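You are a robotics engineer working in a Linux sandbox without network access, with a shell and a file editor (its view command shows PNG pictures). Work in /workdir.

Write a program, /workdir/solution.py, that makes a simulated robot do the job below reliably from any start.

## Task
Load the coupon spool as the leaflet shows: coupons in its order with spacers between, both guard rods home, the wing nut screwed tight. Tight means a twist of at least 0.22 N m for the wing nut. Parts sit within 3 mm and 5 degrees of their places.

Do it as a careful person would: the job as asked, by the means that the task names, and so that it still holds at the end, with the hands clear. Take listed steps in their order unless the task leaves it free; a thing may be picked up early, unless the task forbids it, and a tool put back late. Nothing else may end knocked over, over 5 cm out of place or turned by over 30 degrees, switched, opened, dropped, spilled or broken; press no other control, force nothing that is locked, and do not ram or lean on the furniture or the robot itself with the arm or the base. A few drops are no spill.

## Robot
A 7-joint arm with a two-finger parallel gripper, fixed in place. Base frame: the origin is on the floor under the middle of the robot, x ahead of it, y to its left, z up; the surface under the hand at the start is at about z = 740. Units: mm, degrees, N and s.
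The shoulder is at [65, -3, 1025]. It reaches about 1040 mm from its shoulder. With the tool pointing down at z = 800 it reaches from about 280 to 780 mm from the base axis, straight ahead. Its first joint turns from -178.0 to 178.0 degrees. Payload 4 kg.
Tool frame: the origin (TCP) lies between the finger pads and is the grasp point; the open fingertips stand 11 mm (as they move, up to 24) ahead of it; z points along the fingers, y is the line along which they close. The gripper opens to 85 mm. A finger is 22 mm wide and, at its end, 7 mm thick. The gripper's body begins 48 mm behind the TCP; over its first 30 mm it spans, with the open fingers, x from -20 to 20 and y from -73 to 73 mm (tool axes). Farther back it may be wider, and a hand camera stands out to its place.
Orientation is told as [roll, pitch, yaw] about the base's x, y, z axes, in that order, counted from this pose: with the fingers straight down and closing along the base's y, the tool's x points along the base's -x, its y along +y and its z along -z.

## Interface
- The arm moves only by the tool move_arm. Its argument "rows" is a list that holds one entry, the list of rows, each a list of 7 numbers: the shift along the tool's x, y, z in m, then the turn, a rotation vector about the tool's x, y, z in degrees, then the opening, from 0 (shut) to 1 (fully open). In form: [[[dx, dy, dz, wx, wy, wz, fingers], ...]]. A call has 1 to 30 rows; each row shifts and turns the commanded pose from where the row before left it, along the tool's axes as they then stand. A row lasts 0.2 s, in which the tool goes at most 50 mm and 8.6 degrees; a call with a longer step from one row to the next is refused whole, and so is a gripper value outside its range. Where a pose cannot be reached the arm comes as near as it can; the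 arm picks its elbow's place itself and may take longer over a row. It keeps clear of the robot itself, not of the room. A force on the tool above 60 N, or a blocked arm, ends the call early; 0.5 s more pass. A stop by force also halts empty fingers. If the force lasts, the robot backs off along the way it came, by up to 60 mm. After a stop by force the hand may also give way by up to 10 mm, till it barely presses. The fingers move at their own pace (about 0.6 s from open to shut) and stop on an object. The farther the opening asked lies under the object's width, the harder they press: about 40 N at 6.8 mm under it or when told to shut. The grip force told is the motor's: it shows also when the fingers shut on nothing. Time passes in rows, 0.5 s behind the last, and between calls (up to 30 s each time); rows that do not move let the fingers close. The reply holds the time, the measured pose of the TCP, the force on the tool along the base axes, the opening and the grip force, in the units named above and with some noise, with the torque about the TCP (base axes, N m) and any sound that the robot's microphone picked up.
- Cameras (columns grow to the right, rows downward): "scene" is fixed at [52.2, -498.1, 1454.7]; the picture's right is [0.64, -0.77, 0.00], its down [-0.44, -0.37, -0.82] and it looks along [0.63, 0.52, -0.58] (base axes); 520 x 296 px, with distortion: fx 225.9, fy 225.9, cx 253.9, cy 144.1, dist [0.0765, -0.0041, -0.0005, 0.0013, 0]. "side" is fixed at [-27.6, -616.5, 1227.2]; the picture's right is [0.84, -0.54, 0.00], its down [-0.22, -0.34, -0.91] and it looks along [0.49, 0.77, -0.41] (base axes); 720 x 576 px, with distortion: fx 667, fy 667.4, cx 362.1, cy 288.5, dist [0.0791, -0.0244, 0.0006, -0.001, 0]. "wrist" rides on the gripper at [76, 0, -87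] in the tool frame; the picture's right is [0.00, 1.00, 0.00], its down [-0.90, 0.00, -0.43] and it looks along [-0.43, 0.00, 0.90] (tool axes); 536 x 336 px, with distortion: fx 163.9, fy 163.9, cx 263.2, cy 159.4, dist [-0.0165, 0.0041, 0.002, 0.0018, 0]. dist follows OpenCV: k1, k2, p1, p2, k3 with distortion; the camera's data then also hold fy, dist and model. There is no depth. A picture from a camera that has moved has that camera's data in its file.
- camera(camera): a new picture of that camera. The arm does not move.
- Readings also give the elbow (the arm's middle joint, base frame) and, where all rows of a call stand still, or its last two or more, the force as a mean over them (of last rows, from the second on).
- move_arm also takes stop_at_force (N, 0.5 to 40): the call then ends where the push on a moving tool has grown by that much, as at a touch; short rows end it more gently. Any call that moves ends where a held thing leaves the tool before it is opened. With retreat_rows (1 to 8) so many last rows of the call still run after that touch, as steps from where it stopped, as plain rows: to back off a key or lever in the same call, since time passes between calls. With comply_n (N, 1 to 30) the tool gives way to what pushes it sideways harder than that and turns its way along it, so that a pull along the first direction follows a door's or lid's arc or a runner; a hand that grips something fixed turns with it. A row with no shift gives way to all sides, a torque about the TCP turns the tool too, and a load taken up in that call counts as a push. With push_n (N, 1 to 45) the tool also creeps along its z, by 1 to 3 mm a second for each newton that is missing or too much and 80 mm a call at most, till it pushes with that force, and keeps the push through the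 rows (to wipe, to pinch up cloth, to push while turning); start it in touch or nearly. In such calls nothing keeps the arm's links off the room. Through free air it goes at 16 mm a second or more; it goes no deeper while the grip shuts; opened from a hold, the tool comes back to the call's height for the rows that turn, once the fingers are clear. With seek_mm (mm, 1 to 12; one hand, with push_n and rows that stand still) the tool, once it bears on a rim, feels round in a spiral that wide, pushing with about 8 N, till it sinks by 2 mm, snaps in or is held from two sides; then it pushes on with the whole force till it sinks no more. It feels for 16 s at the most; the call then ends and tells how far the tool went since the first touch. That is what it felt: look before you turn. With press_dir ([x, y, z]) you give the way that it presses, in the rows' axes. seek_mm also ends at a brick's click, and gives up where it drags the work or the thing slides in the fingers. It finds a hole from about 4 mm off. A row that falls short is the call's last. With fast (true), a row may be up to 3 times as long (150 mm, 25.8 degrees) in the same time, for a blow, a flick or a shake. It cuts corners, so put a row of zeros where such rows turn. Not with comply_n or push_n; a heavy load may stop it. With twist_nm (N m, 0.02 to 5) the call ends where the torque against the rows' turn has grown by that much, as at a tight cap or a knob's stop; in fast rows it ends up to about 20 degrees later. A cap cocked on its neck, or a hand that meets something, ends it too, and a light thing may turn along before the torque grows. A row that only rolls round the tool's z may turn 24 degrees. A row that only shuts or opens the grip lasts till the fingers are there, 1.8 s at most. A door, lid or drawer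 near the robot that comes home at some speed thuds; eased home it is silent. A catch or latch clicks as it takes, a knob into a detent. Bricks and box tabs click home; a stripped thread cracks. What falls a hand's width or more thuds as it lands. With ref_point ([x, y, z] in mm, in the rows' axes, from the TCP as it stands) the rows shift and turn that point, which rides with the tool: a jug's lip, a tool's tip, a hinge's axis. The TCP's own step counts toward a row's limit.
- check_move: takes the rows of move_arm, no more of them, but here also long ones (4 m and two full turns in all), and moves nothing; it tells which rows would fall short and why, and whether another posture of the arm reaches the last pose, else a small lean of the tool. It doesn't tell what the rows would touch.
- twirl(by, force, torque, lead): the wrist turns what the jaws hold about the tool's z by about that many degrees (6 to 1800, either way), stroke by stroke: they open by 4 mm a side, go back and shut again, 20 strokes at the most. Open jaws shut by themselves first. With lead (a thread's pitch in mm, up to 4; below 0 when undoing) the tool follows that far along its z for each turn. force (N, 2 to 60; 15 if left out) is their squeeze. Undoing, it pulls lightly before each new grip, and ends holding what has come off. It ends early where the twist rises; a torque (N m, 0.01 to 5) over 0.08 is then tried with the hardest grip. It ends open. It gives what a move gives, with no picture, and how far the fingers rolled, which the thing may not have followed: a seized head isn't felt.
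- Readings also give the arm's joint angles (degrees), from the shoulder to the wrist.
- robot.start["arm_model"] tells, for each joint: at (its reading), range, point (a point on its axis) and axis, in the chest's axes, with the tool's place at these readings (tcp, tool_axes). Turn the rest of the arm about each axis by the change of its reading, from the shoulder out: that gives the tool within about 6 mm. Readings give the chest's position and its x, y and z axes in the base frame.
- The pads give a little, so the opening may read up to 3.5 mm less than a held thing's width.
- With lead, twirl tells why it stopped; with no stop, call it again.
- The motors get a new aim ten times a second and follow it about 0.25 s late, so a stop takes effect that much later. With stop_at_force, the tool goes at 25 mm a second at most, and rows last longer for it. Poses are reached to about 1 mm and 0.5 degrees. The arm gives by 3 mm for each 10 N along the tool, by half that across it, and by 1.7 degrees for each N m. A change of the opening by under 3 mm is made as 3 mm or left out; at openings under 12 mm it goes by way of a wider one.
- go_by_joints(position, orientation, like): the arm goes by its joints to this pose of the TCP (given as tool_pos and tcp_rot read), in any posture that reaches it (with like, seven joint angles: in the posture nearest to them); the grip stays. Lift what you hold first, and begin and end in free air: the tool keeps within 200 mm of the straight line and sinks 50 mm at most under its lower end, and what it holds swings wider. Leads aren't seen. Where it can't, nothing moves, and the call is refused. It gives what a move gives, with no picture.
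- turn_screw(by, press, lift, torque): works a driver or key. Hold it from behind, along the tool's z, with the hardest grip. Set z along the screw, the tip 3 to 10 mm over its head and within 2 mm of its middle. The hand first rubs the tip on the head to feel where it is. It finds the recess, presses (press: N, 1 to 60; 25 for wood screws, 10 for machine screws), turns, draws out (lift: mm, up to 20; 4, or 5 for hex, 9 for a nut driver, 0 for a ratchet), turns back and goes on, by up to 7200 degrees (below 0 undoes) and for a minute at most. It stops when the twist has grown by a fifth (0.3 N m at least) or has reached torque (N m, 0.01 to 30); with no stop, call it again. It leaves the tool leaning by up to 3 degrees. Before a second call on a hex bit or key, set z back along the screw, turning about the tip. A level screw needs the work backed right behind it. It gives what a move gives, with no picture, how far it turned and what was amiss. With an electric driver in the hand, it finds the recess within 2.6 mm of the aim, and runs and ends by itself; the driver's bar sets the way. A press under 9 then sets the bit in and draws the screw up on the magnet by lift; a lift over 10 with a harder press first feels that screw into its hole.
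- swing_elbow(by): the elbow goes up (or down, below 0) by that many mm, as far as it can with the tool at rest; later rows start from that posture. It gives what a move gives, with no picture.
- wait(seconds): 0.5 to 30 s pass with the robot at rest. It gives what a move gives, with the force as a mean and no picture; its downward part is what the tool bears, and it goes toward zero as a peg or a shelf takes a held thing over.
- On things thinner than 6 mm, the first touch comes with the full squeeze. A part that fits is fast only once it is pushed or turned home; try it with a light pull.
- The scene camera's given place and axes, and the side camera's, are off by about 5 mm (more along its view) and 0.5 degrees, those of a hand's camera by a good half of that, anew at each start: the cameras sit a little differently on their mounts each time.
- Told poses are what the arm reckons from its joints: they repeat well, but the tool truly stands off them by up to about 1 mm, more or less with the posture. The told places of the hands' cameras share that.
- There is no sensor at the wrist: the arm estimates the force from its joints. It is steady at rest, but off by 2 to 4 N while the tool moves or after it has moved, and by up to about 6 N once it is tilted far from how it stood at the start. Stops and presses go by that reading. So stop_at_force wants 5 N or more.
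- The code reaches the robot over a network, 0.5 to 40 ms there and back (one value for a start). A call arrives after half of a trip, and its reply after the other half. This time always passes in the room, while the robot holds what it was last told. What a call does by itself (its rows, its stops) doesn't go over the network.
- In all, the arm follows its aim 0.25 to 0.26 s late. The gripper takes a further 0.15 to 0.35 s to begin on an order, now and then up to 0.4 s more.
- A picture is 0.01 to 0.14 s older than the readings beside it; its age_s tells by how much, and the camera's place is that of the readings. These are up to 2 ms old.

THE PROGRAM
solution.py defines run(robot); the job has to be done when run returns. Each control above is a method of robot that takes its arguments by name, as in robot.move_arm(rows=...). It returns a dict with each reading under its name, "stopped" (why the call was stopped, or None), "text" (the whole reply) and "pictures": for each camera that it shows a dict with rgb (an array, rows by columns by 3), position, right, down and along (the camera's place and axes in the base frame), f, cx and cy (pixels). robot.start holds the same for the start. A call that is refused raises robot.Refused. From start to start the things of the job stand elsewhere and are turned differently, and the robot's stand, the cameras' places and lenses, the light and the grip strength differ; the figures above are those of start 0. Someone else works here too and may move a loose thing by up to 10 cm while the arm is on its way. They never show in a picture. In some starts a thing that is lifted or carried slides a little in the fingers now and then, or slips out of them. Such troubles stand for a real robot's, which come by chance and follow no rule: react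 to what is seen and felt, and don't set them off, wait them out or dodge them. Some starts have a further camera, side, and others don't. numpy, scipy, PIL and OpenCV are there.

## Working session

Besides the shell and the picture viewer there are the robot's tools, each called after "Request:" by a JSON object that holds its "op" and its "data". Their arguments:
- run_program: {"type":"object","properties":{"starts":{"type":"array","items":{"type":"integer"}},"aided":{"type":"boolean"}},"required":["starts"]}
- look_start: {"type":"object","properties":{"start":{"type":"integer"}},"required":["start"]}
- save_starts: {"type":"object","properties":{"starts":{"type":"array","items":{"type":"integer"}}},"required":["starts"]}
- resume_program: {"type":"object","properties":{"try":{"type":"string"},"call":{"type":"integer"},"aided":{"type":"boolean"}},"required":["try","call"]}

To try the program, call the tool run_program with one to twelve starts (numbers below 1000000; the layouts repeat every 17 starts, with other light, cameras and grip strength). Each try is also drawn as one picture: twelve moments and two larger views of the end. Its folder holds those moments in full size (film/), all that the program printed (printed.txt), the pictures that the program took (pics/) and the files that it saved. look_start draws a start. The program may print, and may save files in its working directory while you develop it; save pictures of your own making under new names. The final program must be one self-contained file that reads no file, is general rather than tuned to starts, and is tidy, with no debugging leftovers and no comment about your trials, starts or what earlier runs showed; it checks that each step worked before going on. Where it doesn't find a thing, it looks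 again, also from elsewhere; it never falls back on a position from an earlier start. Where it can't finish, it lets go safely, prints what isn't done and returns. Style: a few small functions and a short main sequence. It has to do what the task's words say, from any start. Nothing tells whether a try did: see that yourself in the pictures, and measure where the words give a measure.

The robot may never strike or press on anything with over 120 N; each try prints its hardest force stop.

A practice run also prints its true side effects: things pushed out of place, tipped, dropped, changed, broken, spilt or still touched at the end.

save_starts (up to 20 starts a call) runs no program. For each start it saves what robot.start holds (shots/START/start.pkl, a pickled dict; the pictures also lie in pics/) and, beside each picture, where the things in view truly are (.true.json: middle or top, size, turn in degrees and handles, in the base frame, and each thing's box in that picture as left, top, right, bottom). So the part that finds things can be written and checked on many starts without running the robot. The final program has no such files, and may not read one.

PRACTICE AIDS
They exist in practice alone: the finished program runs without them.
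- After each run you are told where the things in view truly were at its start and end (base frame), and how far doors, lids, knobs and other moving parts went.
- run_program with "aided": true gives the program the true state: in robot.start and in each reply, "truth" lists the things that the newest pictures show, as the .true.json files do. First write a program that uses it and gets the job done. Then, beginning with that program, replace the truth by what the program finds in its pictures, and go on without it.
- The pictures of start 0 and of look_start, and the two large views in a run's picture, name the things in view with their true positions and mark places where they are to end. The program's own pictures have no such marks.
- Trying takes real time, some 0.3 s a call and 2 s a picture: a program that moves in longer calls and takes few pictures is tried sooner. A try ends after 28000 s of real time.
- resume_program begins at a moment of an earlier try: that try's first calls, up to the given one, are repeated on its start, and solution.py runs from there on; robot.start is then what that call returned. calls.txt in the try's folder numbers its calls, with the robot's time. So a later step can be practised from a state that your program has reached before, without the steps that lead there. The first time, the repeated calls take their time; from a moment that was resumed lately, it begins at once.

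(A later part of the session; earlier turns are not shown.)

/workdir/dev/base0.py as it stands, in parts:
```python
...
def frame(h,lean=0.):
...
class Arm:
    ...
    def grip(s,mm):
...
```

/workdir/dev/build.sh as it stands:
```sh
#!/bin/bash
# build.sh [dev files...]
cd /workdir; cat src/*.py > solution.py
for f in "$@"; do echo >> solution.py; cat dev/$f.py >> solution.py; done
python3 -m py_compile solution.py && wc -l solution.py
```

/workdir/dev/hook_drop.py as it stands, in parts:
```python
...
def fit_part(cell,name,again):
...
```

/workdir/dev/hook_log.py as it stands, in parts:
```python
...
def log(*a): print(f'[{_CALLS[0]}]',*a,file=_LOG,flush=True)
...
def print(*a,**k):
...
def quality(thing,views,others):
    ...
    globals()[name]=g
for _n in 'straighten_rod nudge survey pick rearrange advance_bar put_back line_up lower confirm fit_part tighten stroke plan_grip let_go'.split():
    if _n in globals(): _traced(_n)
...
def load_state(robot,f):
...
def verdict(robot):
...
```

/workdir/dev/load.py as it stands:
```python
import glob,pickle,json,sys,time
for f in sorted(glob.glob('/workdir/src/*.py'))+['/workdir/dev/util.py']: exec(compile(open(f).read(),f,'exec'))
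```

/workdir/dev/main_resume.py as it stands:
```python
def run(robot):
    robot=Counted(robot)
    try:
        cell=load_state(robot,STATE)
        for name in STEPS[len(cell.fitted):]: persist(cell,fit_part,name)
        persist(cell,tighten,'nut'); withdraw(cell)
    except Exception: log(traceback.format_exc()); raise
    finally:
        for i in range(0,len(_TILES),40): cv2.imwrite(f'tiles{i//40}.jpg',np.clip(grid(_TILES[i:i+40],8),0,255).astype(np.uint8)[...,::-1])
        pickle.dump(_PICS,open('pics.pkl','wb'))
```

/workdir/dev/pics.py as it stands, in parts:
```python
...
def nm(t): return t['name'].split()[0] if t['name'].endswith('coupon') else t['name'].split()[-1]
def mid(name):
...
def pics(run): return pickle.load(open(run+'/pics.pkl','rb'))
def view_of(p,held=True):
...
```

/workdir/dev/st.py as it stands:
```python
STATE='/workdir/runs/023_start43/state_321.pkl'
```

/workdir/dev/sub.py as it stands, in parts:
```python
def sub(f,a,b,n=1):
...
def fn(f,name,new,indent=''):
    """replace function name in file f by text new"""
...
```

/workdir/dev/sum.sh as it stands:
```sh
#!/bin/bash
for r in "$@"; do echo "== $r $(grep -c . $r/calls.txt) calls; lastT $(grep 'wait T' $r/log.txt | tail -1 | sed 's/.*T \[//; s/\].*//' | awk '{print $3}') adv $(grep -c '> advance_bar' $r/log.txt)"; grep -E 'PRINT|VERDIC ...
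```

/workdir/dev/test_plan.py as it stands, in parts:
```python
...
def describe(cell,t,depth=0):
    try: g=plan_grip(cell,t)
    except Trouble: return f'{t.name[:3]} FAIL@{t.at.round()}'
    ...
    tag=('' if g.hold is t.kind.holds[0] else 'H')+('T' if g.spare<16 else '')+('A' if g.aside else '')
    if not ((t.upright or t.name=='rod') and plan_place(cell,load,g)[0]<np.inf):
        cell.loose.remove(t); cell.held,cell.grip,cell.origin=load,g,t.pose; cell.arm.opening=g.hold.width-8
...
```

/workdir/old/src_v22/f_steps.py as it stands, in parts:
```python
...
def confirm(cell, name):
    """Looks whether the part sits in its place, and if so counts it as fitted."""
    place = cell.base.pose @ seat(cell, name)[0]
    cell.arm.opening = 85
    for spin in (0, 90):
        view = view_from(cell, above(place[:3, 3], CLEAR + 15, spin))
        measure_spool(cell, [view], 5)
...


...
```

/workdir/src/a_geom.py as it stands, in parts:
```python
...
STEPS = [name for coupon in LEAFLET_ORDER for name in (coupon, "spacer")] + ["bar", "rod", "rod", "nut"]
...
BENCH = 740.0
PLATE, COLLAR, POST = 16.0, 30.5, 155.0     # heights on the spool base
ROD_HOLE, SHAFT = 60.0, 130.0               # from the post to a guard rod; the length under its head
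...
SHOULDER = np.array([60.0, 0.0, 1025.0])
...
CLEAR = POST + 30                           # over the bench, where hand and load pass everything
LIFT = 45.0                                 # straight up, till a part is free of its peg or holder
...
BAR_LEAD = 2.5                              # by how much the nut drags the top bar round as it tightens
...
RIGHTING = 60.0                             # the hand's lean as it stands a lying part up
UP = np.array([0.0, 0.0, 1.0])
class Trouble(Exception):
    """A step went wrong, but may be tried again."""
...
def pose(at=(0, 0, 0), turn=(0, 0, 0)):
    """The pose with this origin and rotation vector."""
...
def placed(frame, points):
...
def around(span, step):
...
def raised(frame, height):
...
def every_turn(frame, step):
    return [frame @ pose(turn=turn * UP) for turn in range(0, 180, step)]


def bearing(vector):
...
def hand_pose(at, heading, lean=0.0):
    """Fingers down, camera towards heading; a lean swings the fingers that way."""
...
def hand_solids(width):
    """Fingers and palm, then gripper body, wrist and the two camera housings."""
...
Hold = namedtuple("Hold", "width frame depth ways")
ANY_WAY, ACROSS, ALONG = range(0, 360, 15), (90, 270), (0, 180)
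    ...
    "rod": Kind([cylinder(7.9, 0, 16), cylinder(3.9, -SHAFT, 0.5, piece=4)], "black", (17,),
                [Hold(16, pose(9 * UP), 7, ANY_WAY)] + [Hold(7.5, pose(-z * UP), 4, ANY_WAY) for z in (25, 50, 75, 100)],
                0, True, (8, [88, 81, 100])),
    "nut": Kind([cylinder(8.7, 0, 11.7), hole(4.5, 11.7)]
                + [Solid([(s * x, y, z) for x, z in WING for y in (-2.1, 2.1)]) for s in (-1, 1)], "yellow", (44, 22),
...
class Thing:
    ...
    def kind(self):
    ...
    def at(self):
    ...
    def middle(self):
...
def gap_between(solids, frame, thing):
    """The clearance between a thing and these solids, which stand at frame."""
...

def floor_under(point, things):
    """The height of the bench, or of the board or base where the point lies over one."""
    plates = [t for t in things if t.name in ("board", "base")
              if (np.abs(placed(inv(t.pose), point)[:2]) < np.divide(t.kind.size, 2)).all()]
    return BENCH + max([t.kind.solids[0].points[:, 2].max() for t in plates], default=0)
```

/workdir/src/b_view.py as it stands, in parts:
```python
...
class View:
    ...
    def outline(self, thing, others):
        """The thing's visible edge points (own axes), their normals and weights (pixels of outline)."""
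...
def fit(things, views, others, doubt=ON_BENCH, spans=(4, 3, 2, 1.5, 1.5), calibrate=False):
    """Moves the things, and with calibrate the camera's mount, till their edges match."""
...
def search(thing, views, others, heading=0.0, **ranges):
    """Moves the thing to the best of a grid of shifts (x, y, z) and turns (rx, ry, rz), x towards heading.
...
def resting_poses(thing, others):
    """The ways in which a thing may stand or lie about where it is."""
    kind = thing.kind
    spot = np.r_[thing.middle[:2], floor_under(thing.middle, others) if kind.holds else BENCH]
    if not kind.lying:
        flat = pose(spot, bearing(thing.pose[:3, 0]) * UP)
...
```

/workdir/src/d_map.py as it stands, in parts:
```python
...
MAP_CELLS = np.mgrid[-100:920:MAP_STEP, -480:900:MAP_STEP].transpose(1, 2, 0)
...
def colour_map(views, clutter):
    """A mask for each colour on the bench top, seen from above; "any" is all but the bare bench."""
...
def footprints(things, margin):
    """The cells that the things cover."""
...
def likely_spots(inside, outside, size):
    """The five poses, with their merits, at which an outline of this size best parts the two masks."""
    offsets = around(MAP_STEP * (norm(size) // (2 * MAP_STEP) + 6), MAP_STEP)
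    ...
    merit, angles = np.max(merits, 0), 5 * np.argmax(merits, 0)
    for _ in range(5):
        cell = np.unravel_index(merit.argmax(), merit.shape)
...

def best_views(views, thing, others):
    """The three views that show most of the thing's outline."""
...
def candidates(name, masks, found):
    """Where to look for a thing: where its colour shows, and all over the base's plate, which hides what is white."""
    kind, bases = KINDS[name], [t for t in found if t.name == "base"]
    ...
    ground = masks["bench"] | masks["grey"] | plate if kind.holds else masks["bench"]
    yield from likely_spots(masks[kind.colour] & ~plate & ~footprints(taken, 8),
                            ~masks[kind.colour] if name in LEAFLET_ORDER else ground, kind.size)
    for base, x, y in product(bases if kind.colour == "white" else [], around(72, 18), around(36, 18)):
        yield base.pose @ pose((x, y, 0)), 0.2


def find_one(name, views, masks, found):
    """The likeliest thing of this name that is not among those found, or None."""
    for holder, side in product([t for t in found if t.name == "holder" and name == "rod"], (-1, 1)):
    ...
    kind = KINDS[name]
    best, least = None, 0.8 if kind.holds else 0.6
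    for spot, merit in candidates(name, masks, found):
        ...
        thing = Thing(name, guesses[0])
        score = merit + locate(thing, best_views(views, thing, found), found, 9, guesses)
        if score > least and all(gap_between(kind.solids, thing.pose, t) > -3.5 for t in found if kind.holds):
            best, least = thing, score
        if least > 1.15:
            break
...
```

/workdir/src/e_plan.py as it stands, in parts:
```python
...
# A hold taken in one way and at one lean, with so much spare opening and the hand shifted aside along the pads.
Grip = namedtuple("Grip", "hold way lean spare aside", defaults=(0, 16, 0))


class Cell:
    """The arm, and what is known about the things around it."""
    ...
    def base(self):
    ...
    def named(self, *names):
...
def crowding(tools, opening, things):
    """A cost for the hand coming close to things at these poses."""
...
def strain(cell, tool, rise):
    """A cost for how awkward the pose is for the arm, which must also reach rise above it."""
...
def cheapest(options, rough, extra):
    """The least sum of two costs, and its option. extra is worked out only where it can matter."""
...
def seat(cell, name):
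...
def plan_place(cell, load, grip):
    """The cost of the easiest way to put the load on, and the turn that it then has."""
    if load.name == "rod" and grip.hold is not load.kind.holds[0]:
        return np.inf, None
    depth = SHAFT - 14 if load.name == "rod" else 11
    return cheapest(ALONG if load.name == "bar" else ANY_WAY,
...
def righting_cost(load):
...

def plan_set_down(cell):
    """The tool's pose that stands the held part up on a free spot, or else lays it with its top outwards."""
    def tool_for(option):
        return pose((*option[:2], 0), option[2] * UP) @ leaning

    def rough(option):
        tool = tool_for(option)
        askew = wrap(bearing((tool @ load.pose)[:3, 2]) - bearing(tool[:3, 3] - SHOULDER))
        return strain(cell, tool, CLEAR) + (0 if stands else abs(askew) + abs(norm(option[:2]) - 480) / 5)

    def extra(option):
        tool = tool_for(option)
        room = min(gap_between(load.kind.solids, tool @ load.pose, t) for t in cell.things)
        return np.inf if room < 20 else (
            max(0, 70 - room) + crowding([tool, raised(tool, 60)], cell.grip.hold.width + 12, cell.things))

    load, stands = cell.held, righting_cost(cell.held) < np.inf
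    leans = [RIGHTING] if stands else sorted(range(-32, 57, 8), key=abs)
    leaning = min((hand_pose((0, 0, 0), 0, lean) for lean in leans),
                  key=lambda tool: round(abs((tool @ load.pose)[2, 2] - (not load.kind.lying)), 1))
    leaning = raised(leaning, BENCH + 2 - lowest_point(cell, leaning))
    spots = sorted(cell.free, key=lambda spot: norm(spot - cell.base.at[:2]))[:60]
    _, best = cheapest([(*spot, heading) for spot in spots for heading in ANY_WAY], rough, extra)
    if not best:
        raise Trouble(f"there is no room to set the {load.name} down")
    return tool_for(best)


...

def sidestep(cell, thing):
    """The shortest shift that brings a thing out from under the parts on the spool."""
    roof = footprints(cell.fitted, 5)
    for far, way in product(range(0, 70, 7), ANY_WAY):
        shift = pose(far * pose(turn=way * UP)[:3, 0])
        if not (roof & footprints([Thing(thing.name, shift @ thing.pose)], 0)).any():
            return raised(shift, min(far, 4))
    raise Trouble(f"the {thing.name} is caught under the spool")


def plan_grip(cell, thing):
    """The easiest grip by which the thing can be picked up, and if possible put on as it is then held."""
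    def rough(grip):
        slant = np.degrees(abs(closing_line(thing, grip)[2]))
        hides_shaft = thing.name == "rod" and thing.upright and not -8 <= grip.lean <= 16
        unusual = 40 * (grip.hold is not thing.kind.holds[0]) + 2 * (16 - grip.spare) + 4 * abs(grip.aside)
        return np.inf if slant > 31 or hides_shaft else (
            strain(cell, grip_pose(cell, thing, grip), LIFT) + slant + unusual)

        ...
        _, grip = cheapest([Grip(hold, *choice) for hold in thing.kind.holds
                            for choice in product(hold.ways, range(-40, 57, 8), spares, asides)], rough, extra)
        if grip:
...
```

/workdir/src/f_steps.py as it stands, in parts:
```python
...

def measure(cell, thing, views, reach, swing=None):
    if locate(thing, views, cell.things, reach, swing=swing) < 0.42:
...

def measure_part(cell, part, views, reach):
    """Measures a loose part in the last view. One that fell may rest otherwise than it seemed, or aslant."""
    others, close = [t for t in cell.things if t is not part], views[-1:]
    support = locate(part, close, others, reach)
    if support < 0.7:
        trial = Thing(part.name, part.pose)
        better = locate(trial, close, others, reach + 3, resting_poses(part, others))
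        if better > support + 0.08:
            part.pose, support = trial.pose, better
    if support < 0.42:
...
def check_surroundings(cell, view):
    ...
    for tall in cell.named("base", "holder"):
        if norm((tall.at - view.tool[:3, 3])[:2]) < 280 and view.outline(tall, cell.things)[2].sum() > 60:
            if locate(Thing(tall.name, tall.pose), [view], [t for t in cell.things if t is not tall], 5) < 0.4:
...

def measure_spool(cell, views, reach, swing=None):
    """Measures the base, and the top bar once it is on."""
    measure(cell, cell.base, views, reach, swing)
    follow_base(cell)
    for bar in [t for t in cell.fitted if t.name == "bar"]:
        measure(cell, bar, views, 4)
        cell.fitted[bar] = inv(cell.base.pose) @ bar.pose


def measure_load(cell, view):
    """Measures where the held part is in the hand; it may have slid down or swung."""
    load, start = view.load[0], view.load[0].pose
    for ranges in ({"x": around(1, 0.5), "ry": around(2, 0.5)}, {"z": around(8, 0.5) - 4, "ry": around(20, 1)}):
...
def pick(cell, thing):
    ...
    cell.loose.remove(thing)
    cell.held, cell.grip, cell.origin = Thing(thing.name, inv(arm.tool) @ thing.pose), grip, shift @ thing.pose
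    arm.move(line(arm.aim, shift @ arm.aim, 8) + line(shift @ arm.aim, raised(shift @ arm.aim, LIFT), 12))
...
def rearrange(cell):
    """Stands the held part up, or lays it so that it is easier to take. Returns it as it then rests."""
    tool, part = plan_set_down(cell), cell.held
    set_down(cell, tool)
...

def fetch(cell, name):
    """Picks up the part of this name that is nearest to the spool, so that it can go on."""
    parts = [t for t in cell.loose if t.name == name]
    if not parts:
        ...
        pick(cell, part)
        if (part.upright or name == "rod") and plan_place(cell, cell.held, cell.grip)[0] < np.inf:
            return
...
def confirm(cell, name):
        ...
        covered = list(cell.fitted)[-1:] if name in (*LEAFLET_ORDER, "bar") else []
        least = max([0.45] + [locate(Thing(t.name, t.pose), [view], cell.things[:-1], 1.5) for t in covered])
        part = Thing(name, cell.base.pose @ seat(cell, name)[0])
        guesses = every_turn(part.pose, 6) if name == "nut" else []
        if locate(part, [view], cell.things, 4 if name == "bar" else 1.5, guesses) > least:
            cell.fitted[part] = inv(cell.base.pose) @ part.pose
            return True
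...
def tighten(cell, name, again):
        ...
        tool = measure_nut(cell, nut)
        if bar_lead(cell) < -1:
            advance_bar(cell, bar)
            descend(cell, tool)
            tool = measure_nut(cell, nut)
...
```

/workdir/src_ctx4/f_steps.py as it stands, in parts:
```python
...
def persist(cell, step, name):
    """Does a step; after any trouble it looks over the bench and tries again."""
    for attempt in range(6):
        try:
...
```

View /workdir/tmp/a.png

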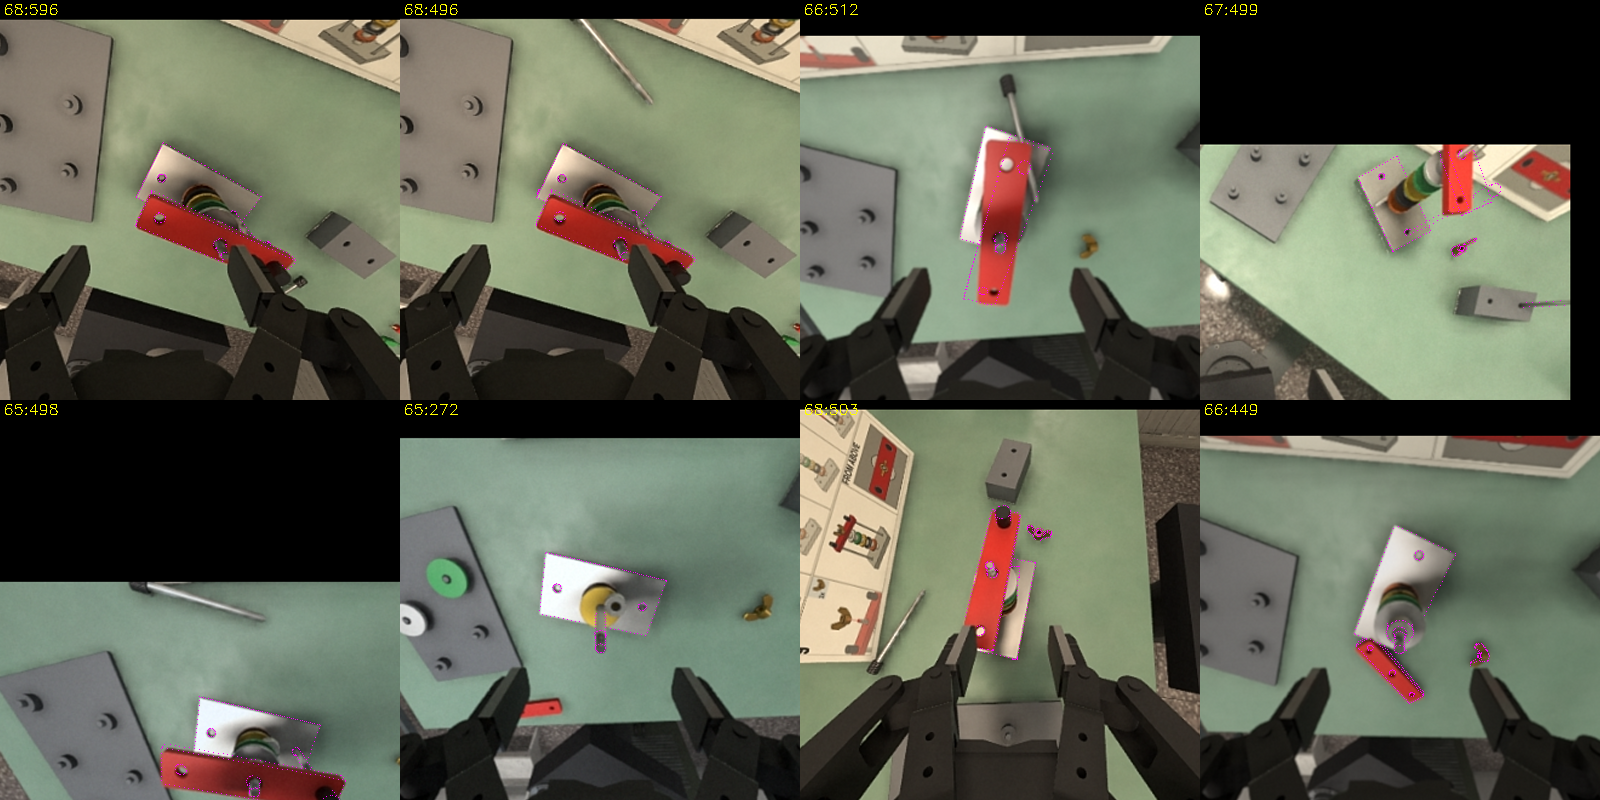

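```bash
cd /workdir && L=runs/031_start68/log.txt; grep -E '^\[(61[0-4]|64[0-9]|65[0-2])\]' $L | cut -c1-200 | sed 's/ T .* w / w /'; python3 - <<'E'
exec(open('dev/pics.py').read())
P=pics('runs/031_start68'); print([p['call'] for p in P if 609<p['call']<690])
E
python3 dev/lk.py 031_start68:610:500 031_start68:645:500
```

```text
[610]     mv 30  [477.4, 277.1, 1071.9] [-0.4, 34.9, 114.2] F [-1.7, -1.8, 1.9] w 15.7 13.8 j [64, 36, 24, 63, 19, 95, -109] t 1168.6 
[611]     mv 7  [518.5, 188.1, 1071.8] [-2.3, 63.3, 112.4] F [-0.4, -2.1, 3.0] w 15.7 13.5 j [69, 42, 32, 76, 39, 89, -116] t 1170.5 
[612]     mv swing_elbow {'by': 100} [518.5, 188.1, 1071.9] [-2.3, 63.2, 112.4] F [-0.6, -2.1, 2.9] w 15.7 13.4 j [66, 42, 25, 76, 42, 91, -118] t 1171.6 
[613]   q base 0.00 at [475.47 110.48 740.  ] tilt 0.0 yaw -95.1 err [ 0.47 -0.52  6.75] true tilt 0 yaw -95.0 
[613] PRINT Trouble with the rod: the base is not where it was
[613] > survey 4
[614]     mv 30  [97.1, 303.5, 1060.5] [0.1, 20.0, -97.0] F [-1.7, -0.8, -0.3] w 15.7 13.0 j [68, -14, -11, 119, -5, 55, 6] t 1178.2 
[640]     mv 18  [475.2, 110.4, 1012.0] [-0.1, 0.1, -176.8] F [-0.6, -1.0, 0.4] w 15.7 13.3 j [15, 18, 0, 91, 0, 71, -11] t 1217.6 
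[642]     mv 18  [475.4, 110.4, 1011.9] [-0.2, 0.1, 72.9] F [-1.8, -1.1, 0.6] w 15.7 13.1 j [32, 19, 23, 91, -7, 71, -114] t 1221.8 
[643]     mv swing_elbow {'by': 100} [475.5, 110.4, 1012.0] [-0.2, 0.1, 73.0] F [-1.9, -1.2, 0.6] w 15.7 13.6 j [32, 19, 23, 91, -7, 71, -114] t 1222.6 
[644] found nut[425, -27, 740] 
[644] > fit_part rod True
[644] > line_up (0, 0)
[645]     mv 23  [511.2, 181.6, 1072.2] [-1.1, 63.8, 143.2] F [-1.1, -3.0, 2.3] w 15.7 12.7 j [66, 24, 12, 106, 65, 71, -126] t 1230.1 
[646]   q base 0.00 at [475.46 110.51 740.  ] tilt 0.0 yaw -95.4 err [ 0.45 -0.49  6.75] true tilt 0 yaw -95.0 
[646] PRINT Trouble with the rod: the base is not where it was
[646] > survey 5
[647]     mv 30  [49.5, 305.5, 1060.3] [-0.2, 20.0, -88.3] F [-1.6, -0.6, -2.0] w 15.7 12.7 j [76, -14, -12, 119, -6, 55, 7] t 1236.7 
[648]     mv 1  [49.7, 305.6, 1060.2] [-0.2, 20.0, -88.3] F [-1.6, -0.6, -2.0] w 15.7 13.4 j [76, -14, -12, 119, -6, 55, 7] t 1237.4 
[650]     mv 10  [248.4, 241.3, 1060.0] [-0.1, 19.8, -128.2] F [-2.4, -0.8, 0.2] w 15.7 13.2 j [58, -14, 5, 119, 2, 55, -2] t 1239.9 
[652]     mv 10  [359.0, 63.5, 1059.9] [-0.1, 20.2, -167.9] F [-2.5, 0.1, 0.9] w 15.7 13.3 j [40, -16, 20, 120, 10, 56, -12] t 1242.5 
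[613, 616, 618, 621, 624, 627, 629, 631, 633, 636, 639, 641, 644, 646, 649, 651, 654, 657, 660, 663, 665, 667, 669, 671, 674, 677, 681, 684, 686, 688]
```

View /workdir/tmp/a.png

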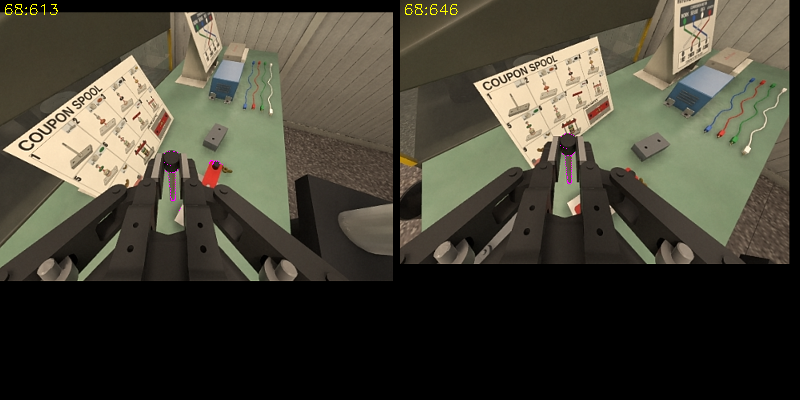

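```bash
cd /workdir && python3 - <<'E'
import re,glob,numpy as np
tot=0
for f in sorted(glob.glob('runs/0[23]*/log.txt')):
    L=open(f).read().split('\n'); out=[]; n=0
    for l in L:
        m=re.search(r'> pick (\w+)',l)
        if m: name=m.group(1); p0=None; n+=1
        m=re.search(r'q base \S+ at \[(.*?)\]',l)
        if m: b=np.array(m.group(1).split(),float)
        m=re.search(r' mv (\d+) .*?\[(.*?)\] \[.* w (\S+) (\S+) j .* t (\S+)',l)
        if m:
            p=np.array(m.group(2).split(','),float)
            if n and p0 is None and float(m.group(4))>5: p0,t0=p,float(m.group(5))
            if 'left the tool' in l and p0 is not None: out.append(f'#{n}{name[:3]} dt{float(m.group(5))-t0:.1f} up{p[2]-p0[2]:.0f} go{np.linalg.norm((p-p0)[:2]):.0f} b{np.linalg.norm((p-b)[:2]):.0f}')
    if n>3: print(f[5:16],n,' | '.join(out)); tot+=n
print(tot)
E
```

```text
021_start1/ 13 
021_start2/ 13 #13rod dt1.2 up42 go0 b287
022_start0/ 14 
022_start1/ 12 
022_start3/ 15 
022_start4/ 14 
023_start42 18 #14nut dt5.3 up176 go1 b144
023_start43 16 
023_start48 16 
023_start49 20 
028_start51 18 #13rod dt4.3 up181 go269 b38
028_start52 14 #14nut dt393.4 up136 go110 b1
028_start53 15 #7coa dt4.1 up170 go214 b48 | #14rod dt14.9 up27 go322 b62
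028_start54 22 #3sca dt2.8 up167 go2 b335 | #4sca dt4.3 up186 go267 b105 | #14rod dt14.8 up23 go242 b59 | #16nut dt1.7 up46 go0 b110 | #19nut dt1.2 up45 go0 b249 | #21nut dt13.2 up18 go57 b190
028_start55 14 
028_start56 15 #3sca dt1.4 up44 go0 b329
028_start57 14 
028_start58 14 
030_start61 16 
030_start62 22 #13alu dt2.9 up170 go17 b239
030_start63 13 
030_start64 9 
031_start65 24 
031_start66 18 
031_start67 17 
031_start68 22 #21rod dt3.1 up149 go0 b264
418
```

```bash
cd /workdir && cat > tmp/ed.py <<'E'
exec(open('dev/sub.py').read())
# A
sub('f_steps','''        least = max([0.45] + [locate''','''        least = max([0.5] + [locate''')
sub('f_steps','''        part = Thing(name, cell.base.pose @ seat(cell, name)[0])
        guesses = every_turn(part.pose, 6) if name == "nut" else []
        if locate(part, [view], cell.things, 4 if name == "bar" else 1.5, guesses) > least:
''','''        place = cell.base.pose @ seat(cell, name)[0]
        part, guesses = Thing(name, place), every_turn(place, 3) if name in ("bar", "nut") else []
        if locate(part, [view], cell.things, 1.5, guesses) > least and norm(part.at - place[:3, 3]) < 2.6:
''')
sub('a_geom','for turn in range(0, 180, step)]','for turn in range(-90, 90, step)]')
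# C
s=open('src/f_steps.py').read()
a=s.index('def measure(cell, thing'); b=s.index('def measure_part(')
s=s[:a]+'''def shows(cell, thing, view):
    return view.outline(thing, cell.things)[2].sum() > 80


def remeasure(cell, thing, views, reach, guesses, swing=None):
    """Measures a thing near its pose, and from the guesses if that fits poorly. Returns the quality."""
    others, trial = [t for t in cell.things if t is not thing], Thing(thing.name, thing.pose)
    support = locate(thing, views, others, reach, swing=swing)
    better = support < 0.7 and guesses and locate(trial, views, others, reach + 2, guesses)
    if better and better > support + 0.08:
        thing.pose, support = trial.pose, better
    return support


'''+s[b:]
open('src/f_steps.py','w').write(s)
fn('f_steps','measure_part','''
def measure_part(cell, part, views, reach):
    """Measures a loose part in the last view. One that fell may rest otherwise than it seemed, or aslant."""
    others = [t for t in cell.things if t is not part]
    if remeasure(cell, part, views[-1:], reach, resting_poses(part, others)) < 0.42:
        fit([part], views, others, np.array([8, 8, 8, 15, 15, 8]), (8, 6, 4, 3, 2, 1.5, 1.5))
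        if quality(part, views[-1:], others) < 0.7:
            raise Trouble(f"the {part.name} is not where it was")
''')
sub('f_steps','and view.outline(tall, cell.things)[2].sum() > 60:','and shows(cell, tall, view):')
fn('f_steps','measure_spool','''
def measure_spool(cell, views, reach, swing=None):
    """Measures the base, and the top bar once it is on; a knock may have turned that round the post."""
    bars = [t for t in cell.fitted if t.name == "bar"]
    if (not bars or shows(cell, cell.base, views[-1])) and remeasure(cell, cell.base, views, reach, [], swing) < 0.42:
        raise Trouble("the base is not where it was")
    follow_base(cell)
    for bar in bars:
        if remeasure(cell, bar, views, 4, every_turn(cell.base.pose @ pose(cell.fitted[bar][2, 3] * UP), 3)) < 0.42:
            raise Trouble("the top bar is not where it was")
        cell.fitted[bar] = inv(cell.base.pose) @ bar.pose
''')
fn('f_steps','advance_bar','''
def turn_bar(cell, lead):
    """Pushes one end of the top bar round the post with one finger, till it stands at this angle to the base."""
    arm, bar, turn = cell.arm, cell.named("bar")[0], lead - bar_lead(cell)
    end = min((bar.pose @ pose(turn=way * UP) @ pose((ROD_HOLE, 0, 0)) for way in ALONG),
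              key=lambda frame: abs(norm((frame[:3, 3] - SHOULDER)[:2]) - 480))
    straddle(cell, Thing("bar", end), ACROSS)
    start, play = arm.aim, pose(end[:3, 1] * np.sign(turn) * (arm.width - bar.kind.size[1]) / 2)

    def swung(share):
        return bar.pose @ pose(turn=share * turn * UP) @ inv(bar.pose)

    arm.move(line(start, play @ start, 2) + sampled(lambda share: swung(share) @ play @ start, 2))
    arm.slide(swung(1) @ start, 5)
    cell.fitted[bar] = cell.fitted[bar] @ pose(turn=turn * UP)
    follow_base(cell)
''')
sub('f_steps','''        if bar_lead(cell) < -1:
            advance_bar(cell, bar)
''','''        if not -1 < bar_lead(cell) < BAR_LEAD + 2:
            turn_bar(cell, BAR_LEAD)
''')
sub('f_steps','''            return
        fetch(cell, name)
''','''            return
        if name in ("rod", "nut") and abs(bar_lead(cell)) > 4:
            turn_bar(cell, 0)
        fetch(cell, name)
''')
sub('dev/hook_log.py','advance_bar','turn_bar'); sub('dev/sum.sh','advance_bar','turn_bar')
# B
sub('e_plan','''    if load.name == "rod" and grip.hold is not load.kind.holds[0]:
        return np.inf, None
''','''    if load.name == "rod" and (grip.hold is not load.kind.holds[0] or load.pose[0, 2] > 0.33):
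        return np.inf, None     # it must be held by its head, and so that the camera sees its shaft
''')
sub('e_plan','''        hides_shaft = thing.name == "rod" and thing.upright and not -8 <= grip.lean <= 16
''','')
sub('e_plan','''        return np.inf if slant > 31 or hides_shaft else (
            strain(cell, grip_pose(cell, thing, grip), LIFT) + slant + unusual)''','''        return np.inf if slant > 31 else strain(cell, grip_pose(cell, thing, grip), LIFT) + slant + unusual''')
sub('e_plan','range(-40, 57, 8), spares','range(-40, 65, 8), spares')
fn('e_plan','plan_set_down','''
def plan_set_down(cell):
    """The tool's pose that stands the held part up on a free spot, or else lays it ready for a better grip."""
    def tools_for(option):
        tool = pose((*option[:2], 0), option[2] * UP) @ leaning
        part = Thing(load.name, tool @ load.pose)
        turn, lean = (180, 56) if load.name == "rod" else (0, -32)
        return [tool] + [hand_pose(part.middle + 10 * UP, bearing(part.pose[:3, 2]) + turn, lean)] * (not stands)

    def extra(option):
        tools = tools_for(option)
        room = min(gap_between(load.kind.solids, tools[0] @ load.pose, t) for t in cell.things)
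        return np.inf if room < 20 else max(0, 70 - room) + crowding(
            [raised(tool, height) for tool in tools for height in (0, 60)], cell.grip.hold.width + 12, cell.things)

    load, stands = cell.held, righting_cost(cell.held) < np.inf
    leans = [RIGHTING] if stands else sorted(range(-32, 57, 8), key=abs)
    leaning = min((hand_pose((0, 0, 0), 0, lean) for lean in leans),
                  key=lambda tool: round(abs((tool @ load.pose)[2, 2] - (not load.kind.lying)), 1))
    leaning = raised(leaning, BENCH + 2 - lowest_point(cell, leaning))
    spots = sorted(cell.free, key=lambda spot: norm(spot - cell.base.at[:2]))[:60]
    _, best = cheapest([(*spot, heading) for spot in spots for heading in ANY_WAY],
                       lambda option: sum(strain(cell, tool, CLEAR) for tool in tools_for(option)), extra)
    if not best:
        raise Trouble(f"there is no room to set the {load.name} down")
    return tools_for(best)[0]
''')
# D, E
sub('d_map','"""The five poses, with','"""The six poses, with'); sub('d_map','range(5):','range(6):')
sub('d_map','''& ~footprints(taken, 8),''','''& ~footprints(taken, 4),''')
sub('d_map','''    for base, x, y in product(bases if kind.colour == "white" else [], around(72, 18), around(36, 18)):
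        yield base.pose @ pose((x, y, 0)), 0.2
''','''    for base, x, y in product(bases if kind.colour == "white" else [], around(72, 18), around(36, 18)):
        yield base.pose @ pose((x, y, 0)), 0.2
    stack = [t for t in found if t.kind.thick and t.at[2] > BENCH + COLLAR - 2]
    for top, way in product(stack[-1:] if name == "spacer" else [], ANY_WAY[::3]):
        yield top.pose @ pose(turn=way * UP) @ pose((18, 0, top.kind.thick)), 0.2
''')
sub('d_map','where its colour shows, and all over the base\'s plate, which hides what is white.','where its colour shows; white things also all over the base and the stack.')
sub('d_map','''        score = merit + locate(thing, best_views(views, thing, found), found, 9, guesses)
        if score > least and all(gap_between(kind.solids, thing.pose, t) > -3.5 for t in found if kind.holds):
            best, least = thing, score
''','''        support = locate(thing, best_views(views, thing, found), found, 9, guesses)
        sound = not kind.holds or support > 0.4 and all(gap_between(kind.solids, thing.pose, t) > -3.5 for t in found)
        if sound and merit + support > least:
            best, least = thing, merit + support
''')
sub('b_view','''    spot = np.r_[thing.middle[:2], floor_under(thing.middle, others) if kind.holds else BENCH]
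''','''    spot = np.r_[thing.middle[:2], floor_under(thing.middle, others) if kind.holds else BENCH]
''')
fn('a_geom','floor_under','''
def floor_under(point, things):
    """The height of the bench under the point, or of the board or base, or of a part of the stack below it."""
    floors = [BENCH]
    for thing in things:
        top = thing.at[2] + thing.kind.solids[0].points[:, 2].max()
        if thing.name in ("board", "base") or thing.kind.thick and BENCH + COLLAR < top < point[2]:
            floors += [top] * bool((np.abs(placed(inv(thing.pose), point)[:2]) < np.divide(thing.kind.size, 2)).all())
    return max(floors)
''')
sub('e_plan','roof = footprints(cell.fitted, 5)','roof = footprints([t for t in cell.fitted if t.at[2] > thing.middle[2]], 5)')
E
python3 tmp/ed.py; cat > dev/t3.py <<'E'
import os; os.environ['OMP_NUM_THREADS']=os.environ['OPENBLAS_NUM_THREADS']='1'
exec(open('dev/pics.py').read())
from multiprocessing import Pool
_lo=locate;_ca=candidates
def locate(t,*a):
    q=_lo(t,*a); L.append((round(float(q),2),round(float(M_[0]),2),t.middle.round().astype(int).tolist())); return q
M_=[0]
def candidates(*a):
    for s,m in _ca(*a): M_[0]=m; yield s,m
def one(a):
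    global L
    run,c,name=a.split(':'); c=int(c); L=[]
    A=[p for p in pics('runs/'+run) if p['call']>c]; P=A[:12]
    V=[view_of(p) for p in P]; M=colour_map(V[:9],None)
    K=[Thing(*t) for t in A[12]['things']]
    K=[t for t in K if t.name!=name or t.at[2]>769 and t.upright or name=='spacer' and t.at[2]<741]
    t0=time.time(); t=find_one(name,V,M,K)
    T={(tuple(u['centre']),u['tilt']) for p in P for u in p['truth'] if nm(u)==name and (u['tilt']>5 or name!='rod')}
    ctr=t and placed(t.pose,mid(name))
    return f"{a} {t and ctr.round()} {t and round(np.degrees(np.arccos(t.pose[2,2])))} true {min(T,key=lambda u:norm(u[0]-ctr)) if t else T} {time.time()-t0:.0f}s {len(L)} {sorted(L)[::-1][:3]}"
with Pool(2) as p:
    for r in p.imap(one,sys.argv[1:]): print(r,flush=True)
E
python3 dev/t3.py 031_start65:246:spacer 031_start65:471:rod 031_start66:485:rod 031_start67:424:rod 031_start67:466:rod 031_start68:382:rod 031_start68:464:rod 031_start67:261:spacer
```

```text
031_start65:246:spacer [ 679. -137.  752.] 90 true ((602.0, 103.0, 747.0), 0) 0s 1 [(0.56, 0.64, [679, -137, 752])]
031_start65:471:rod [515. 578. 747.] 89 true ((499.0, 565.0, 746.0), 88) 6s 3 [(0.71, 0.91, [469, 624, 748]), (0.16, 0.0, [707, 257, 883]), (0.15, 0.0, [684, 318, 883])]
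031_start66:485:rod [542. 455. 759.] 100 true ((542.0, 455.0, 762.0), 101) 5s 2 [(0.5, 0.92, [579, 509, 748]), (0.09, 0.64, [693, 282, 883])]
031_start67:424:rod [495. 307. 746.] 88 true ((493.0, 305.0, 746.0), 88) 6s 2 [(0.7, 0.99, [460, 363, 748]), (0.13, 0.92, [601, 315, 883])]
031_start67:466:rod [467. 552. 759.] 100 true ((466.0, 549.0, 762.0), 96) 5s 2 [(0.53, 0.9, [526, 578, 748]), (0.14, 0.91, [601, 315, 883])]
031_start68:382:rod [453. -28. 747.] 89 true ((453.0, -28.0, 746.0), 88) 6s 2 [(0.5, 0.98, [410, 21, 748]), (0.17, 0.9, [499, -127, 883])]
031_start68:464:rod None None true {((634.0, 169.0, 746.0), 88)} 26s 8 [(0.65, 0.86, [658, 233, 748]), (0.37, 0.66, [581, -435, 748]), (0.35, 0.79, [484, -423, 748])]
031_start67:261:spacer [680. -65. 751.] 94 true ((589.0, 134.0, 747.0), 0) 0s 1 [(0.56, 0.64, [680, -65, 751])]
```

```bash
cd /workdir && python3 - <<'E'
exec(open('dev/sub.py').read())
sub('d_map','''        sound = not kind.holds or support > 0.4 and all(gap_between(kind.solids, thing.pose, t) > -3.5 for t in found)
        if sound and merit + support > least:
''','''        if merit + support > least and (not kind.holds or support > 0.4 and not clashes(thing, found)):
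''')
sub('d_map','''def find_one(''','''def clashes(thing, others):
    return any(gap_between(thing.kind.solids, thing.pose, t) < -3.5 for t in others if t.name != "leaflet")


def find_one(''')
sub('dev/t3.py',"M=colour_map(V[:9],None)","st=pickle.load(open(sorted(glob.glob(f'runs/{run}/state_*.pkl'))[0],'rb')); M=colour_map(V[:9],np.unpackbits(st['clutter'])[:MAP_CELLS[...,0].size].reshape(MAP_CELLS.shape[:2])>0)")
sub('dev/t3.py',"    ctr=t and","""    d=''
    if t:
        cell=Cell(R); cell.free=st['free']; on=[k for k in K if k.at[2]>769 and norm((k.at-[b for b in K if b.name=='base'][0].at)[:2])<70]; cell.loose=[k for k in K if k not in on]+[t]; cell.fitted={k:inv(cell.base.pose)@k.pose for k in on}; t1=time.time(); t=Thing(t.name,t.pose); d=describe(cell,cell.loose[-1])+f' {time.time()-t1:.0f}s'
    ctr=t and""")
sub('dev/t3.py',"[::-1][:3]}\"","[::-1][:1]} {d}\"")
sub('dev/t3.py',"from multiprocessing import Pool","from multiprocessing import Pool\nexec('class R'+open('dev/test_plan.py').read().split('class R')[1].split('if __name__')[0].split('def one')[0])")
E
python3 dev/t3.py 031_start65:246:spacer 031_start65:471:rod 031_start66:485:rod 031_start67:424:rod 031_start67:466:rod 031_start68:382:rod 031_start68:464:rod 031_start67:261:spacer
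```

```text
031_start65:246:spacer [550. 700. 751.] 92 true ((420.0, 415.0, 788.0), 0) 27s 56 [(0.46, 0.2, [411, 399, 767])] spa FAIL@[545. 705. 752.] 1s
031_start65:471:rod [515. 578. 747.] 89 true ((499.0, 565.0, 746.0), 88) 8s 3 [(0.71, 0.91, [469, 624, 748])] rod FAIL@[475. 618. 748.] 1s
031_start66:485:rod [542. 455. 759.] 100 true ((542.0, 455.0, 762.0), 101) 35s 2 [(0.5, 0.92, [579, 509, 748])] rod FAIL@[574. 501. 750.] 31s
031_start67:424:rod [495. 307. 746.] 88 true ((493.0, 305.0, 746.0), 88) 111s 2 [(0.7, 0.99, [460, 363, 748])] rod L0 s79/-58 j[ 0 32] tinf -> rod L48/-40 s142/-98 105s
031_start67:466:rod [467. 552. 759.] 100 true ((466.0, 549.0, 762.0), 96) 5s 2 [(0.53, 0.9, [526, 578, 748])] rod FAIL@[518. 575. 750.] 0s
031_start68:382:rod [453. -28. 747.] 89 true ((453.0, -28.0, 746.0), 88) 74s 2 [(0.5, 0.98, [410, 21, 748])] rodH L0 s-43/104 j[ 0 23] tinf -> rod L48/-41 s139/42 69s
031_start68:464:rod [668. 168. 747.] 89 true ((634.0, 169.0, 746.0), 88) 202s 3 [(0.65, 0.86, [658, 233, 748])] rodA L8 s-107/-82 j[-11  48] tinf -> rod L48/-41 s-101/-51 196s
031_start67:261:spacer [453. 441. 763.] 0 true ((452.0, 440.0, 764.0), 0) 33s 57 [(0.89, 0.2, [453, 441, 763])] spa L0/0 s-3/-4 room3 4s
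```

```bash
cd /workdir && cat > tmp/ed.py <<'E'
exec(open('dev/sub.py').read())
sub('d_map','best, least = None, 0.8 if kind.holds else 0.6','best, least = None, 0.68 if kind.holds else 0.42')
sub('d_map','''        if merit + support > least and (not kind.holds or support > 0.4 and not clashes(thing, found)):
            best, least = thing, merit + support
        if least > 1.15:''','''        if support + merit / 2 > least and (not kind.holds or support > 0.4 and not clashes(thing, found)):
            best, least = thing, support + merit / 2
        if least > 0.92:''')
sub('a_geom','''[Hold(16, pose(9 * UP), 7, ANY_WAY)] + [Hold(7.5, pose(-z * UP), 4, ANY_WAY) for z in (25, 50, 75, 100)],
                0, True''','''[Hold(16, pose(9 * UP), 7, ANY_WAY)]
                + [Hold(7.5, pose(-z * UP, (0, skew, 0)), 4, ALONG) for skew in (0, -25, 25) for z in (55, 25, 90, 120)],
                0, True''')
fn('e_plan','sidestep','''
def sidestep(cell, thing):
    """The shortest free shift that brings a thing out from under the parts on the spool."""
    roof = footprints([t for t in cell.fitted if t.at[2] > thing.middle[2]], 5)
    others = [t for t in cell.things if t is not thing]
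    for far, way in product(range(0, 150, 7), ANY_WAY):
        shift = placed(pose(turn=way * UP), (far, 0, min(far, 4)))
        steps = [Thing(thing.name, pose(share * shift) @ thing.pose) for share in np.linspace(1, 0, far // 7 + 2)[:-1]]
        if not (roof & footprints(steps[:1], 0)).any() and not (far and any(clashes(t, others) for t in steps)):
            return pose(shift)
    raise Trouble(f"the {thing.name} is caught under the spool")
''')
fn('e_plan','plan_grip','''
def regrip_cost(load, grip):
    """A cost for how the load lies in the hand; DETOUR if it must be laid down and taken again.

    A rod goes on if it is held by its head, with the shaft ahead and where the camera sees it.
    """
    if load.name == "rod":
        slope = np.degrees(np.arctan2(-load.pose[0, 2], -load.pose[2, 2]))
        return abs(slope) if grip.hold is load.kind.holds[0] and -19 < slope < 41 else DETOUR
    return 0 if (hand_pose((0, 0, 0), 0, grip.lean) @ load.pose)[2, 2] > 0.7 else min(righting_cost(load), DETOUR)


def plan_grip(cell, thing):
    """The easiest grip by which the thing can be picked up, and if possible put on as it is then held."""
    def rough(grip):
        slant, tool = np.degrees(abs(closing_line(thing, grip)[2])), grip_pose(cell, thing, grip)
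        unusual = 20 * np.log2(1 + [h is grip.hold for h in thing.kind.holds].index(True))
        return np.inf if slant > 31 else (strain(cell, tool, LIFT) + slant + unusual + 2 * (16 - grip.spare)
                                          + 4 * abs(grip.aside) + regrip_cost(held_as(thing, tool), grip))

    def extra(grip):
        tool, opening = grip_pose(cell, thing, grip), grip.hold.width + grip.spare
        load, top = held_as(thing, tool), in_reach(raised(shift @ tool, CLEAR))
        cost = crowding([raised(tool, 3), raised(tool, 16), raised(tool, 32)], opening, others)
        if cost == np.inf or not reachable(top):
            return np.inf
        way_out = line(raised(shift @ tool, LIFT), top, 60)[:-1]
        if min(gap_between(thing.kind.solids, p @ load.pose, t) for p in way_out for t in others) < 5:
            return np.inf
        cost += crowding([raised(shift @ tool, 3)] + way_out, opening, others) + norm((top - tool)[:2, 3]) / 3
        return cost + (min(plan_place(cell, load, grip)[0], DETOUR) if goes_on(thing, load, grip) else 0)

    shift, others = sidestep(cell, thing), [t for t in cell.things if t is not thing]
    for spares, asides in (([16], [0]), ([16, 7], [0, -5, 5])):
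        _, grip = cheapest([Grip(hold, *choice) for hold in thing.kind.holds
                            for choice in product(hold.ways, range(-40, 65, 8), spares, asides)], rough, extra)
        if grip:
            return grip
    raise Trouble(f"there is no way to grip the {thing.name}")
''')
sub('e_plan','''    if load.name == "rod" and (grip.hold is not load.kind.holds[0] or load.pose[0, 2] > 0.33):
        return np.inf, None     # it must be held by its head, and so that the camera sees its shaft
''','')
sub('e_plan','''def plan_grip(cell''','''def goes_on(thing, load, grip):
    """Whether the thing can go on the spool without being set down first."""
    return (thing.upright or thing.name == "rod") and regrip_cost(load, grip) < DETOUR


def plan_grip(cell''')
sub('e_plan','''def regrip_cost(''','''def held_as(thing, tool):
    return Thing(thing.name, inv(tool) @ thing.pose)


def regrip_cost(''')
sub('e_plan','''defaults=(0, 16, 0))''','''defaults=(0, 16, 0))
DETOUR = 400        # the cost of a grip after which the part must be laid down and taken again''')
sub('f_steps','''if (part.upright or name == "rod") and plan_place''','''if goes_on(part, cell.held, cell.grip) and plan_place''')
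sub('f_steps','Thing(thing.name, inv(arm.tool) @ thing.pose), grip','held_as(thing, arm.tool), grip')
sub('dev/test_plan.py',"(t.upright or t.name=='rod') and plan","goes_on(t,load,g) and plan")
E
python3 tmp/ed.py; python3 dev/t3.py 031_start65:471:rod 031_start66:485:rod 031_start67:424:rod 031_start67:466:rod 031_start68:382:rod 031_start68:464:rod
```

```text
031_start65:471:rod [515. 578. 747.] 89 true ((499.0, 565.0, 746.0), 88) 23s 3 [(0.71, 0.91, [469, 624, 748])] rod FAIL@[475. 618. 748.] 17s
031_start66:485:rod [542. 455. 759.] 100 true ((542.0, 455.0, 762.0), 101) 36s 2 [(0.5, 0.92, [579, 509, 748])] rodHTA L32 s52/-87 j[-62  47] tinf -> rod L56/-36 s127/78 31s
031_start67:424:rod [495. 307. 746.] 88 true ((493.0, 305.0, 746.0), 88) 14s 2 [(0.7, 0.99, [460, 363, 748])] rod L0 s79/-58 j[ 0 32] tinf -> rod L56/-32 s143/90 9s
031_start67:466:rod [467. 552. 759.] 100 true ((466.0, 549.0, 762.0), 96) 17s 2 [(0.53, 0.9, [526, 578, 748])] rodH L-24 s112/36 j[-18  80] tinf -> rod L56/-36 s118/134 12s
031_start68:382:rod [453. -28. 747.] 89 true ((453.0, -28.0, 746.0), 88) 17s 2 [(0.5, 0.98, [410, 21, 748])] rodH L8 s-46/111 j[16 28] tinf -> rod L56/-33 s142/56 11s
031_start68:464:rod [668. 168. 747.] 89 true ((634.0, 169.0, 746.0), 88) 50s 3 [(0.65, 0.86, [658, 233, 748])] rodA L16 s-110/-86 j[-22  48] tinf -> rod L56/-33 s-104/45 45s
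```

```bash
cd /workdir && cat > dev/t4.py <<'E'
exec(open('dev/pics.py').read())
exec('class R'+open('dev/test_plan.py').read().split('class R')[1].split('def one')[0])
exec('def load_state'+open('dev/hook_log.py').read().split('def load_state')[1].split('def verdict')[0]); _CALLS=[0]
cell=load_state(R,sys.argv[1]); t=[t for t in cell.loose if t.name==sys.argv[2]]; t=min(t,key=lambda t:norm(t.at-cell.base.at)); others=[o for o in cell.things if o is not t]
print(t.at.round(),'axis',t.pose[:3,2].round(2),'out',norm((t.at-SHOULDER)[:2]).round(),[(o.name,round(gap_between(t.kind.solids,t.pose,o))) for o in others if gap_between(t.kind.solids,t.pose,o)<45 and o not in cell.fitted],sidestep(cell,t)[:3,3])
RR=[]
for i,h in enumerate(t.kind.holds):
  for way,lean in product(h.ways,range(-40,65,8)):
    g=Grip(h,way,lean,7)
    if abs(closing_line(t,g)[2])>.2: continue
    tool=grip_pose(cell,t,g); st=strain(cell,tool,LIFT)
    if st==np.inf: continue
    gaps=[(round(min(gap_between(hand_solids(int(h.width+7)),raised(tool,z),o) for z in(3,16,32))),o.name) for o in others]
    RR.append((min(gaps),i,way,lean,int(reachable(in_reach(raised(tool,CLEAR))))))
print(len(RR),sorted(RR)[::-1][:6])
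E
ls runs/031_start6[5-8]/state_[45]* | xargs -n1 | sed 's/runs.031_start//' | tr '\n' ' '; python3 dev/t4.py $(ls runs/031_start65/state_5*.pkl | head -1) rod
```

```text
65/state_416.pkl 65/state_442.pkl 65/state_461.pkl 65/state_501.pkl 65/state_537.pkl 65/state_574.pkl 66/state_409.pkl 66/state_447.pkl 66/state_473.pkl 66/state_49.pkl 66/state_515.pkl 66/state_546.pkl 66/state_576.pkl 67/state_414.pkl 67/state_454.pkl 67/state_456.pkl 67/state_495.pkl 67/state_50.pkl 67/state_526.pkl 67/state_557.pkl 67/state_588.pkl 68/state_411.pkl 68/state_453.pkl 68/state_49.pkl 68/state_494.pkl 68/state_534.pkl 68/state_594.pkl [475. 618. 748.] axis [-0.71  0.71  0.01] out 744.0 [('leaflet', -2)] [0. 0. 0.]
79 [((-7, 'leaflet'), 10, 180, -40, 1), ((-7, 'leaflet'), 10, 0, 40, 1), ((-7, 'leaflet'), 6, 180, 40, 1), ((-7, 'leaflet'), 6, 0, -40, 1), ((-8, 'leaflet'), 11, 180, -40, 1), ((-8, 'leaflet'), 11, 0, 48, 1)]
```

```bash
cd /workdir && python3 - <<'E'
exec(open('dev/sub.py').read())
sub('dev/main_resume.py',"""        for name in STEPS[len(cell.fitted):]: persist(cell,fit_part,name)
        persist(cell,tighten,'nut'); withdraw(cell)
""","""        once=[globals().get('AGAIN',0)]
        def step(c,n,again):
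            if once[0]: once[0]=0; raise Trouble('resumed')
            return fit_part(c,n,again)
        try:
            for name in STEPS[len(cell.fitted):]: persist(cell,step,name)
            persist(cell,tighten,'nut')
        except Trouble as t: print('Not done',t)
        withdraw(cell); verdict(robot)
""")
sub('e_plan','def regrip_cost(load, grip):','def regrip_cost(thing, load, grip):')
sub('e_plan','''return 0 if (hand_pose((0, 0, 0), 0, grip.lean) @ load.pose)[2, 2] > 0.7 else''','return 0 if thing.upright else')
sub('e_plan','regrip_cost(load, grip) <','regrip_cost(thing, load, grip) <')
sub('e_plan','regrip_cost(held_as(thing, tool), grip)','regrip_cost(thing, held_as(thing, tool), grip)')
E
echo "STATE='/workdir/runs/031_start67/state_495.pkl'; AGAIN=1" > dev/st.py; dev/build.sh hook_log st main_resume; sed -n '494,497p' runs/031_start67/calls.txt | cut -c1-100
```

```text
1435 solution.py
494 860.2 s move_arm
495 860.2 s camera
496 867.1 s move_arm
497 867.1 s camera
```

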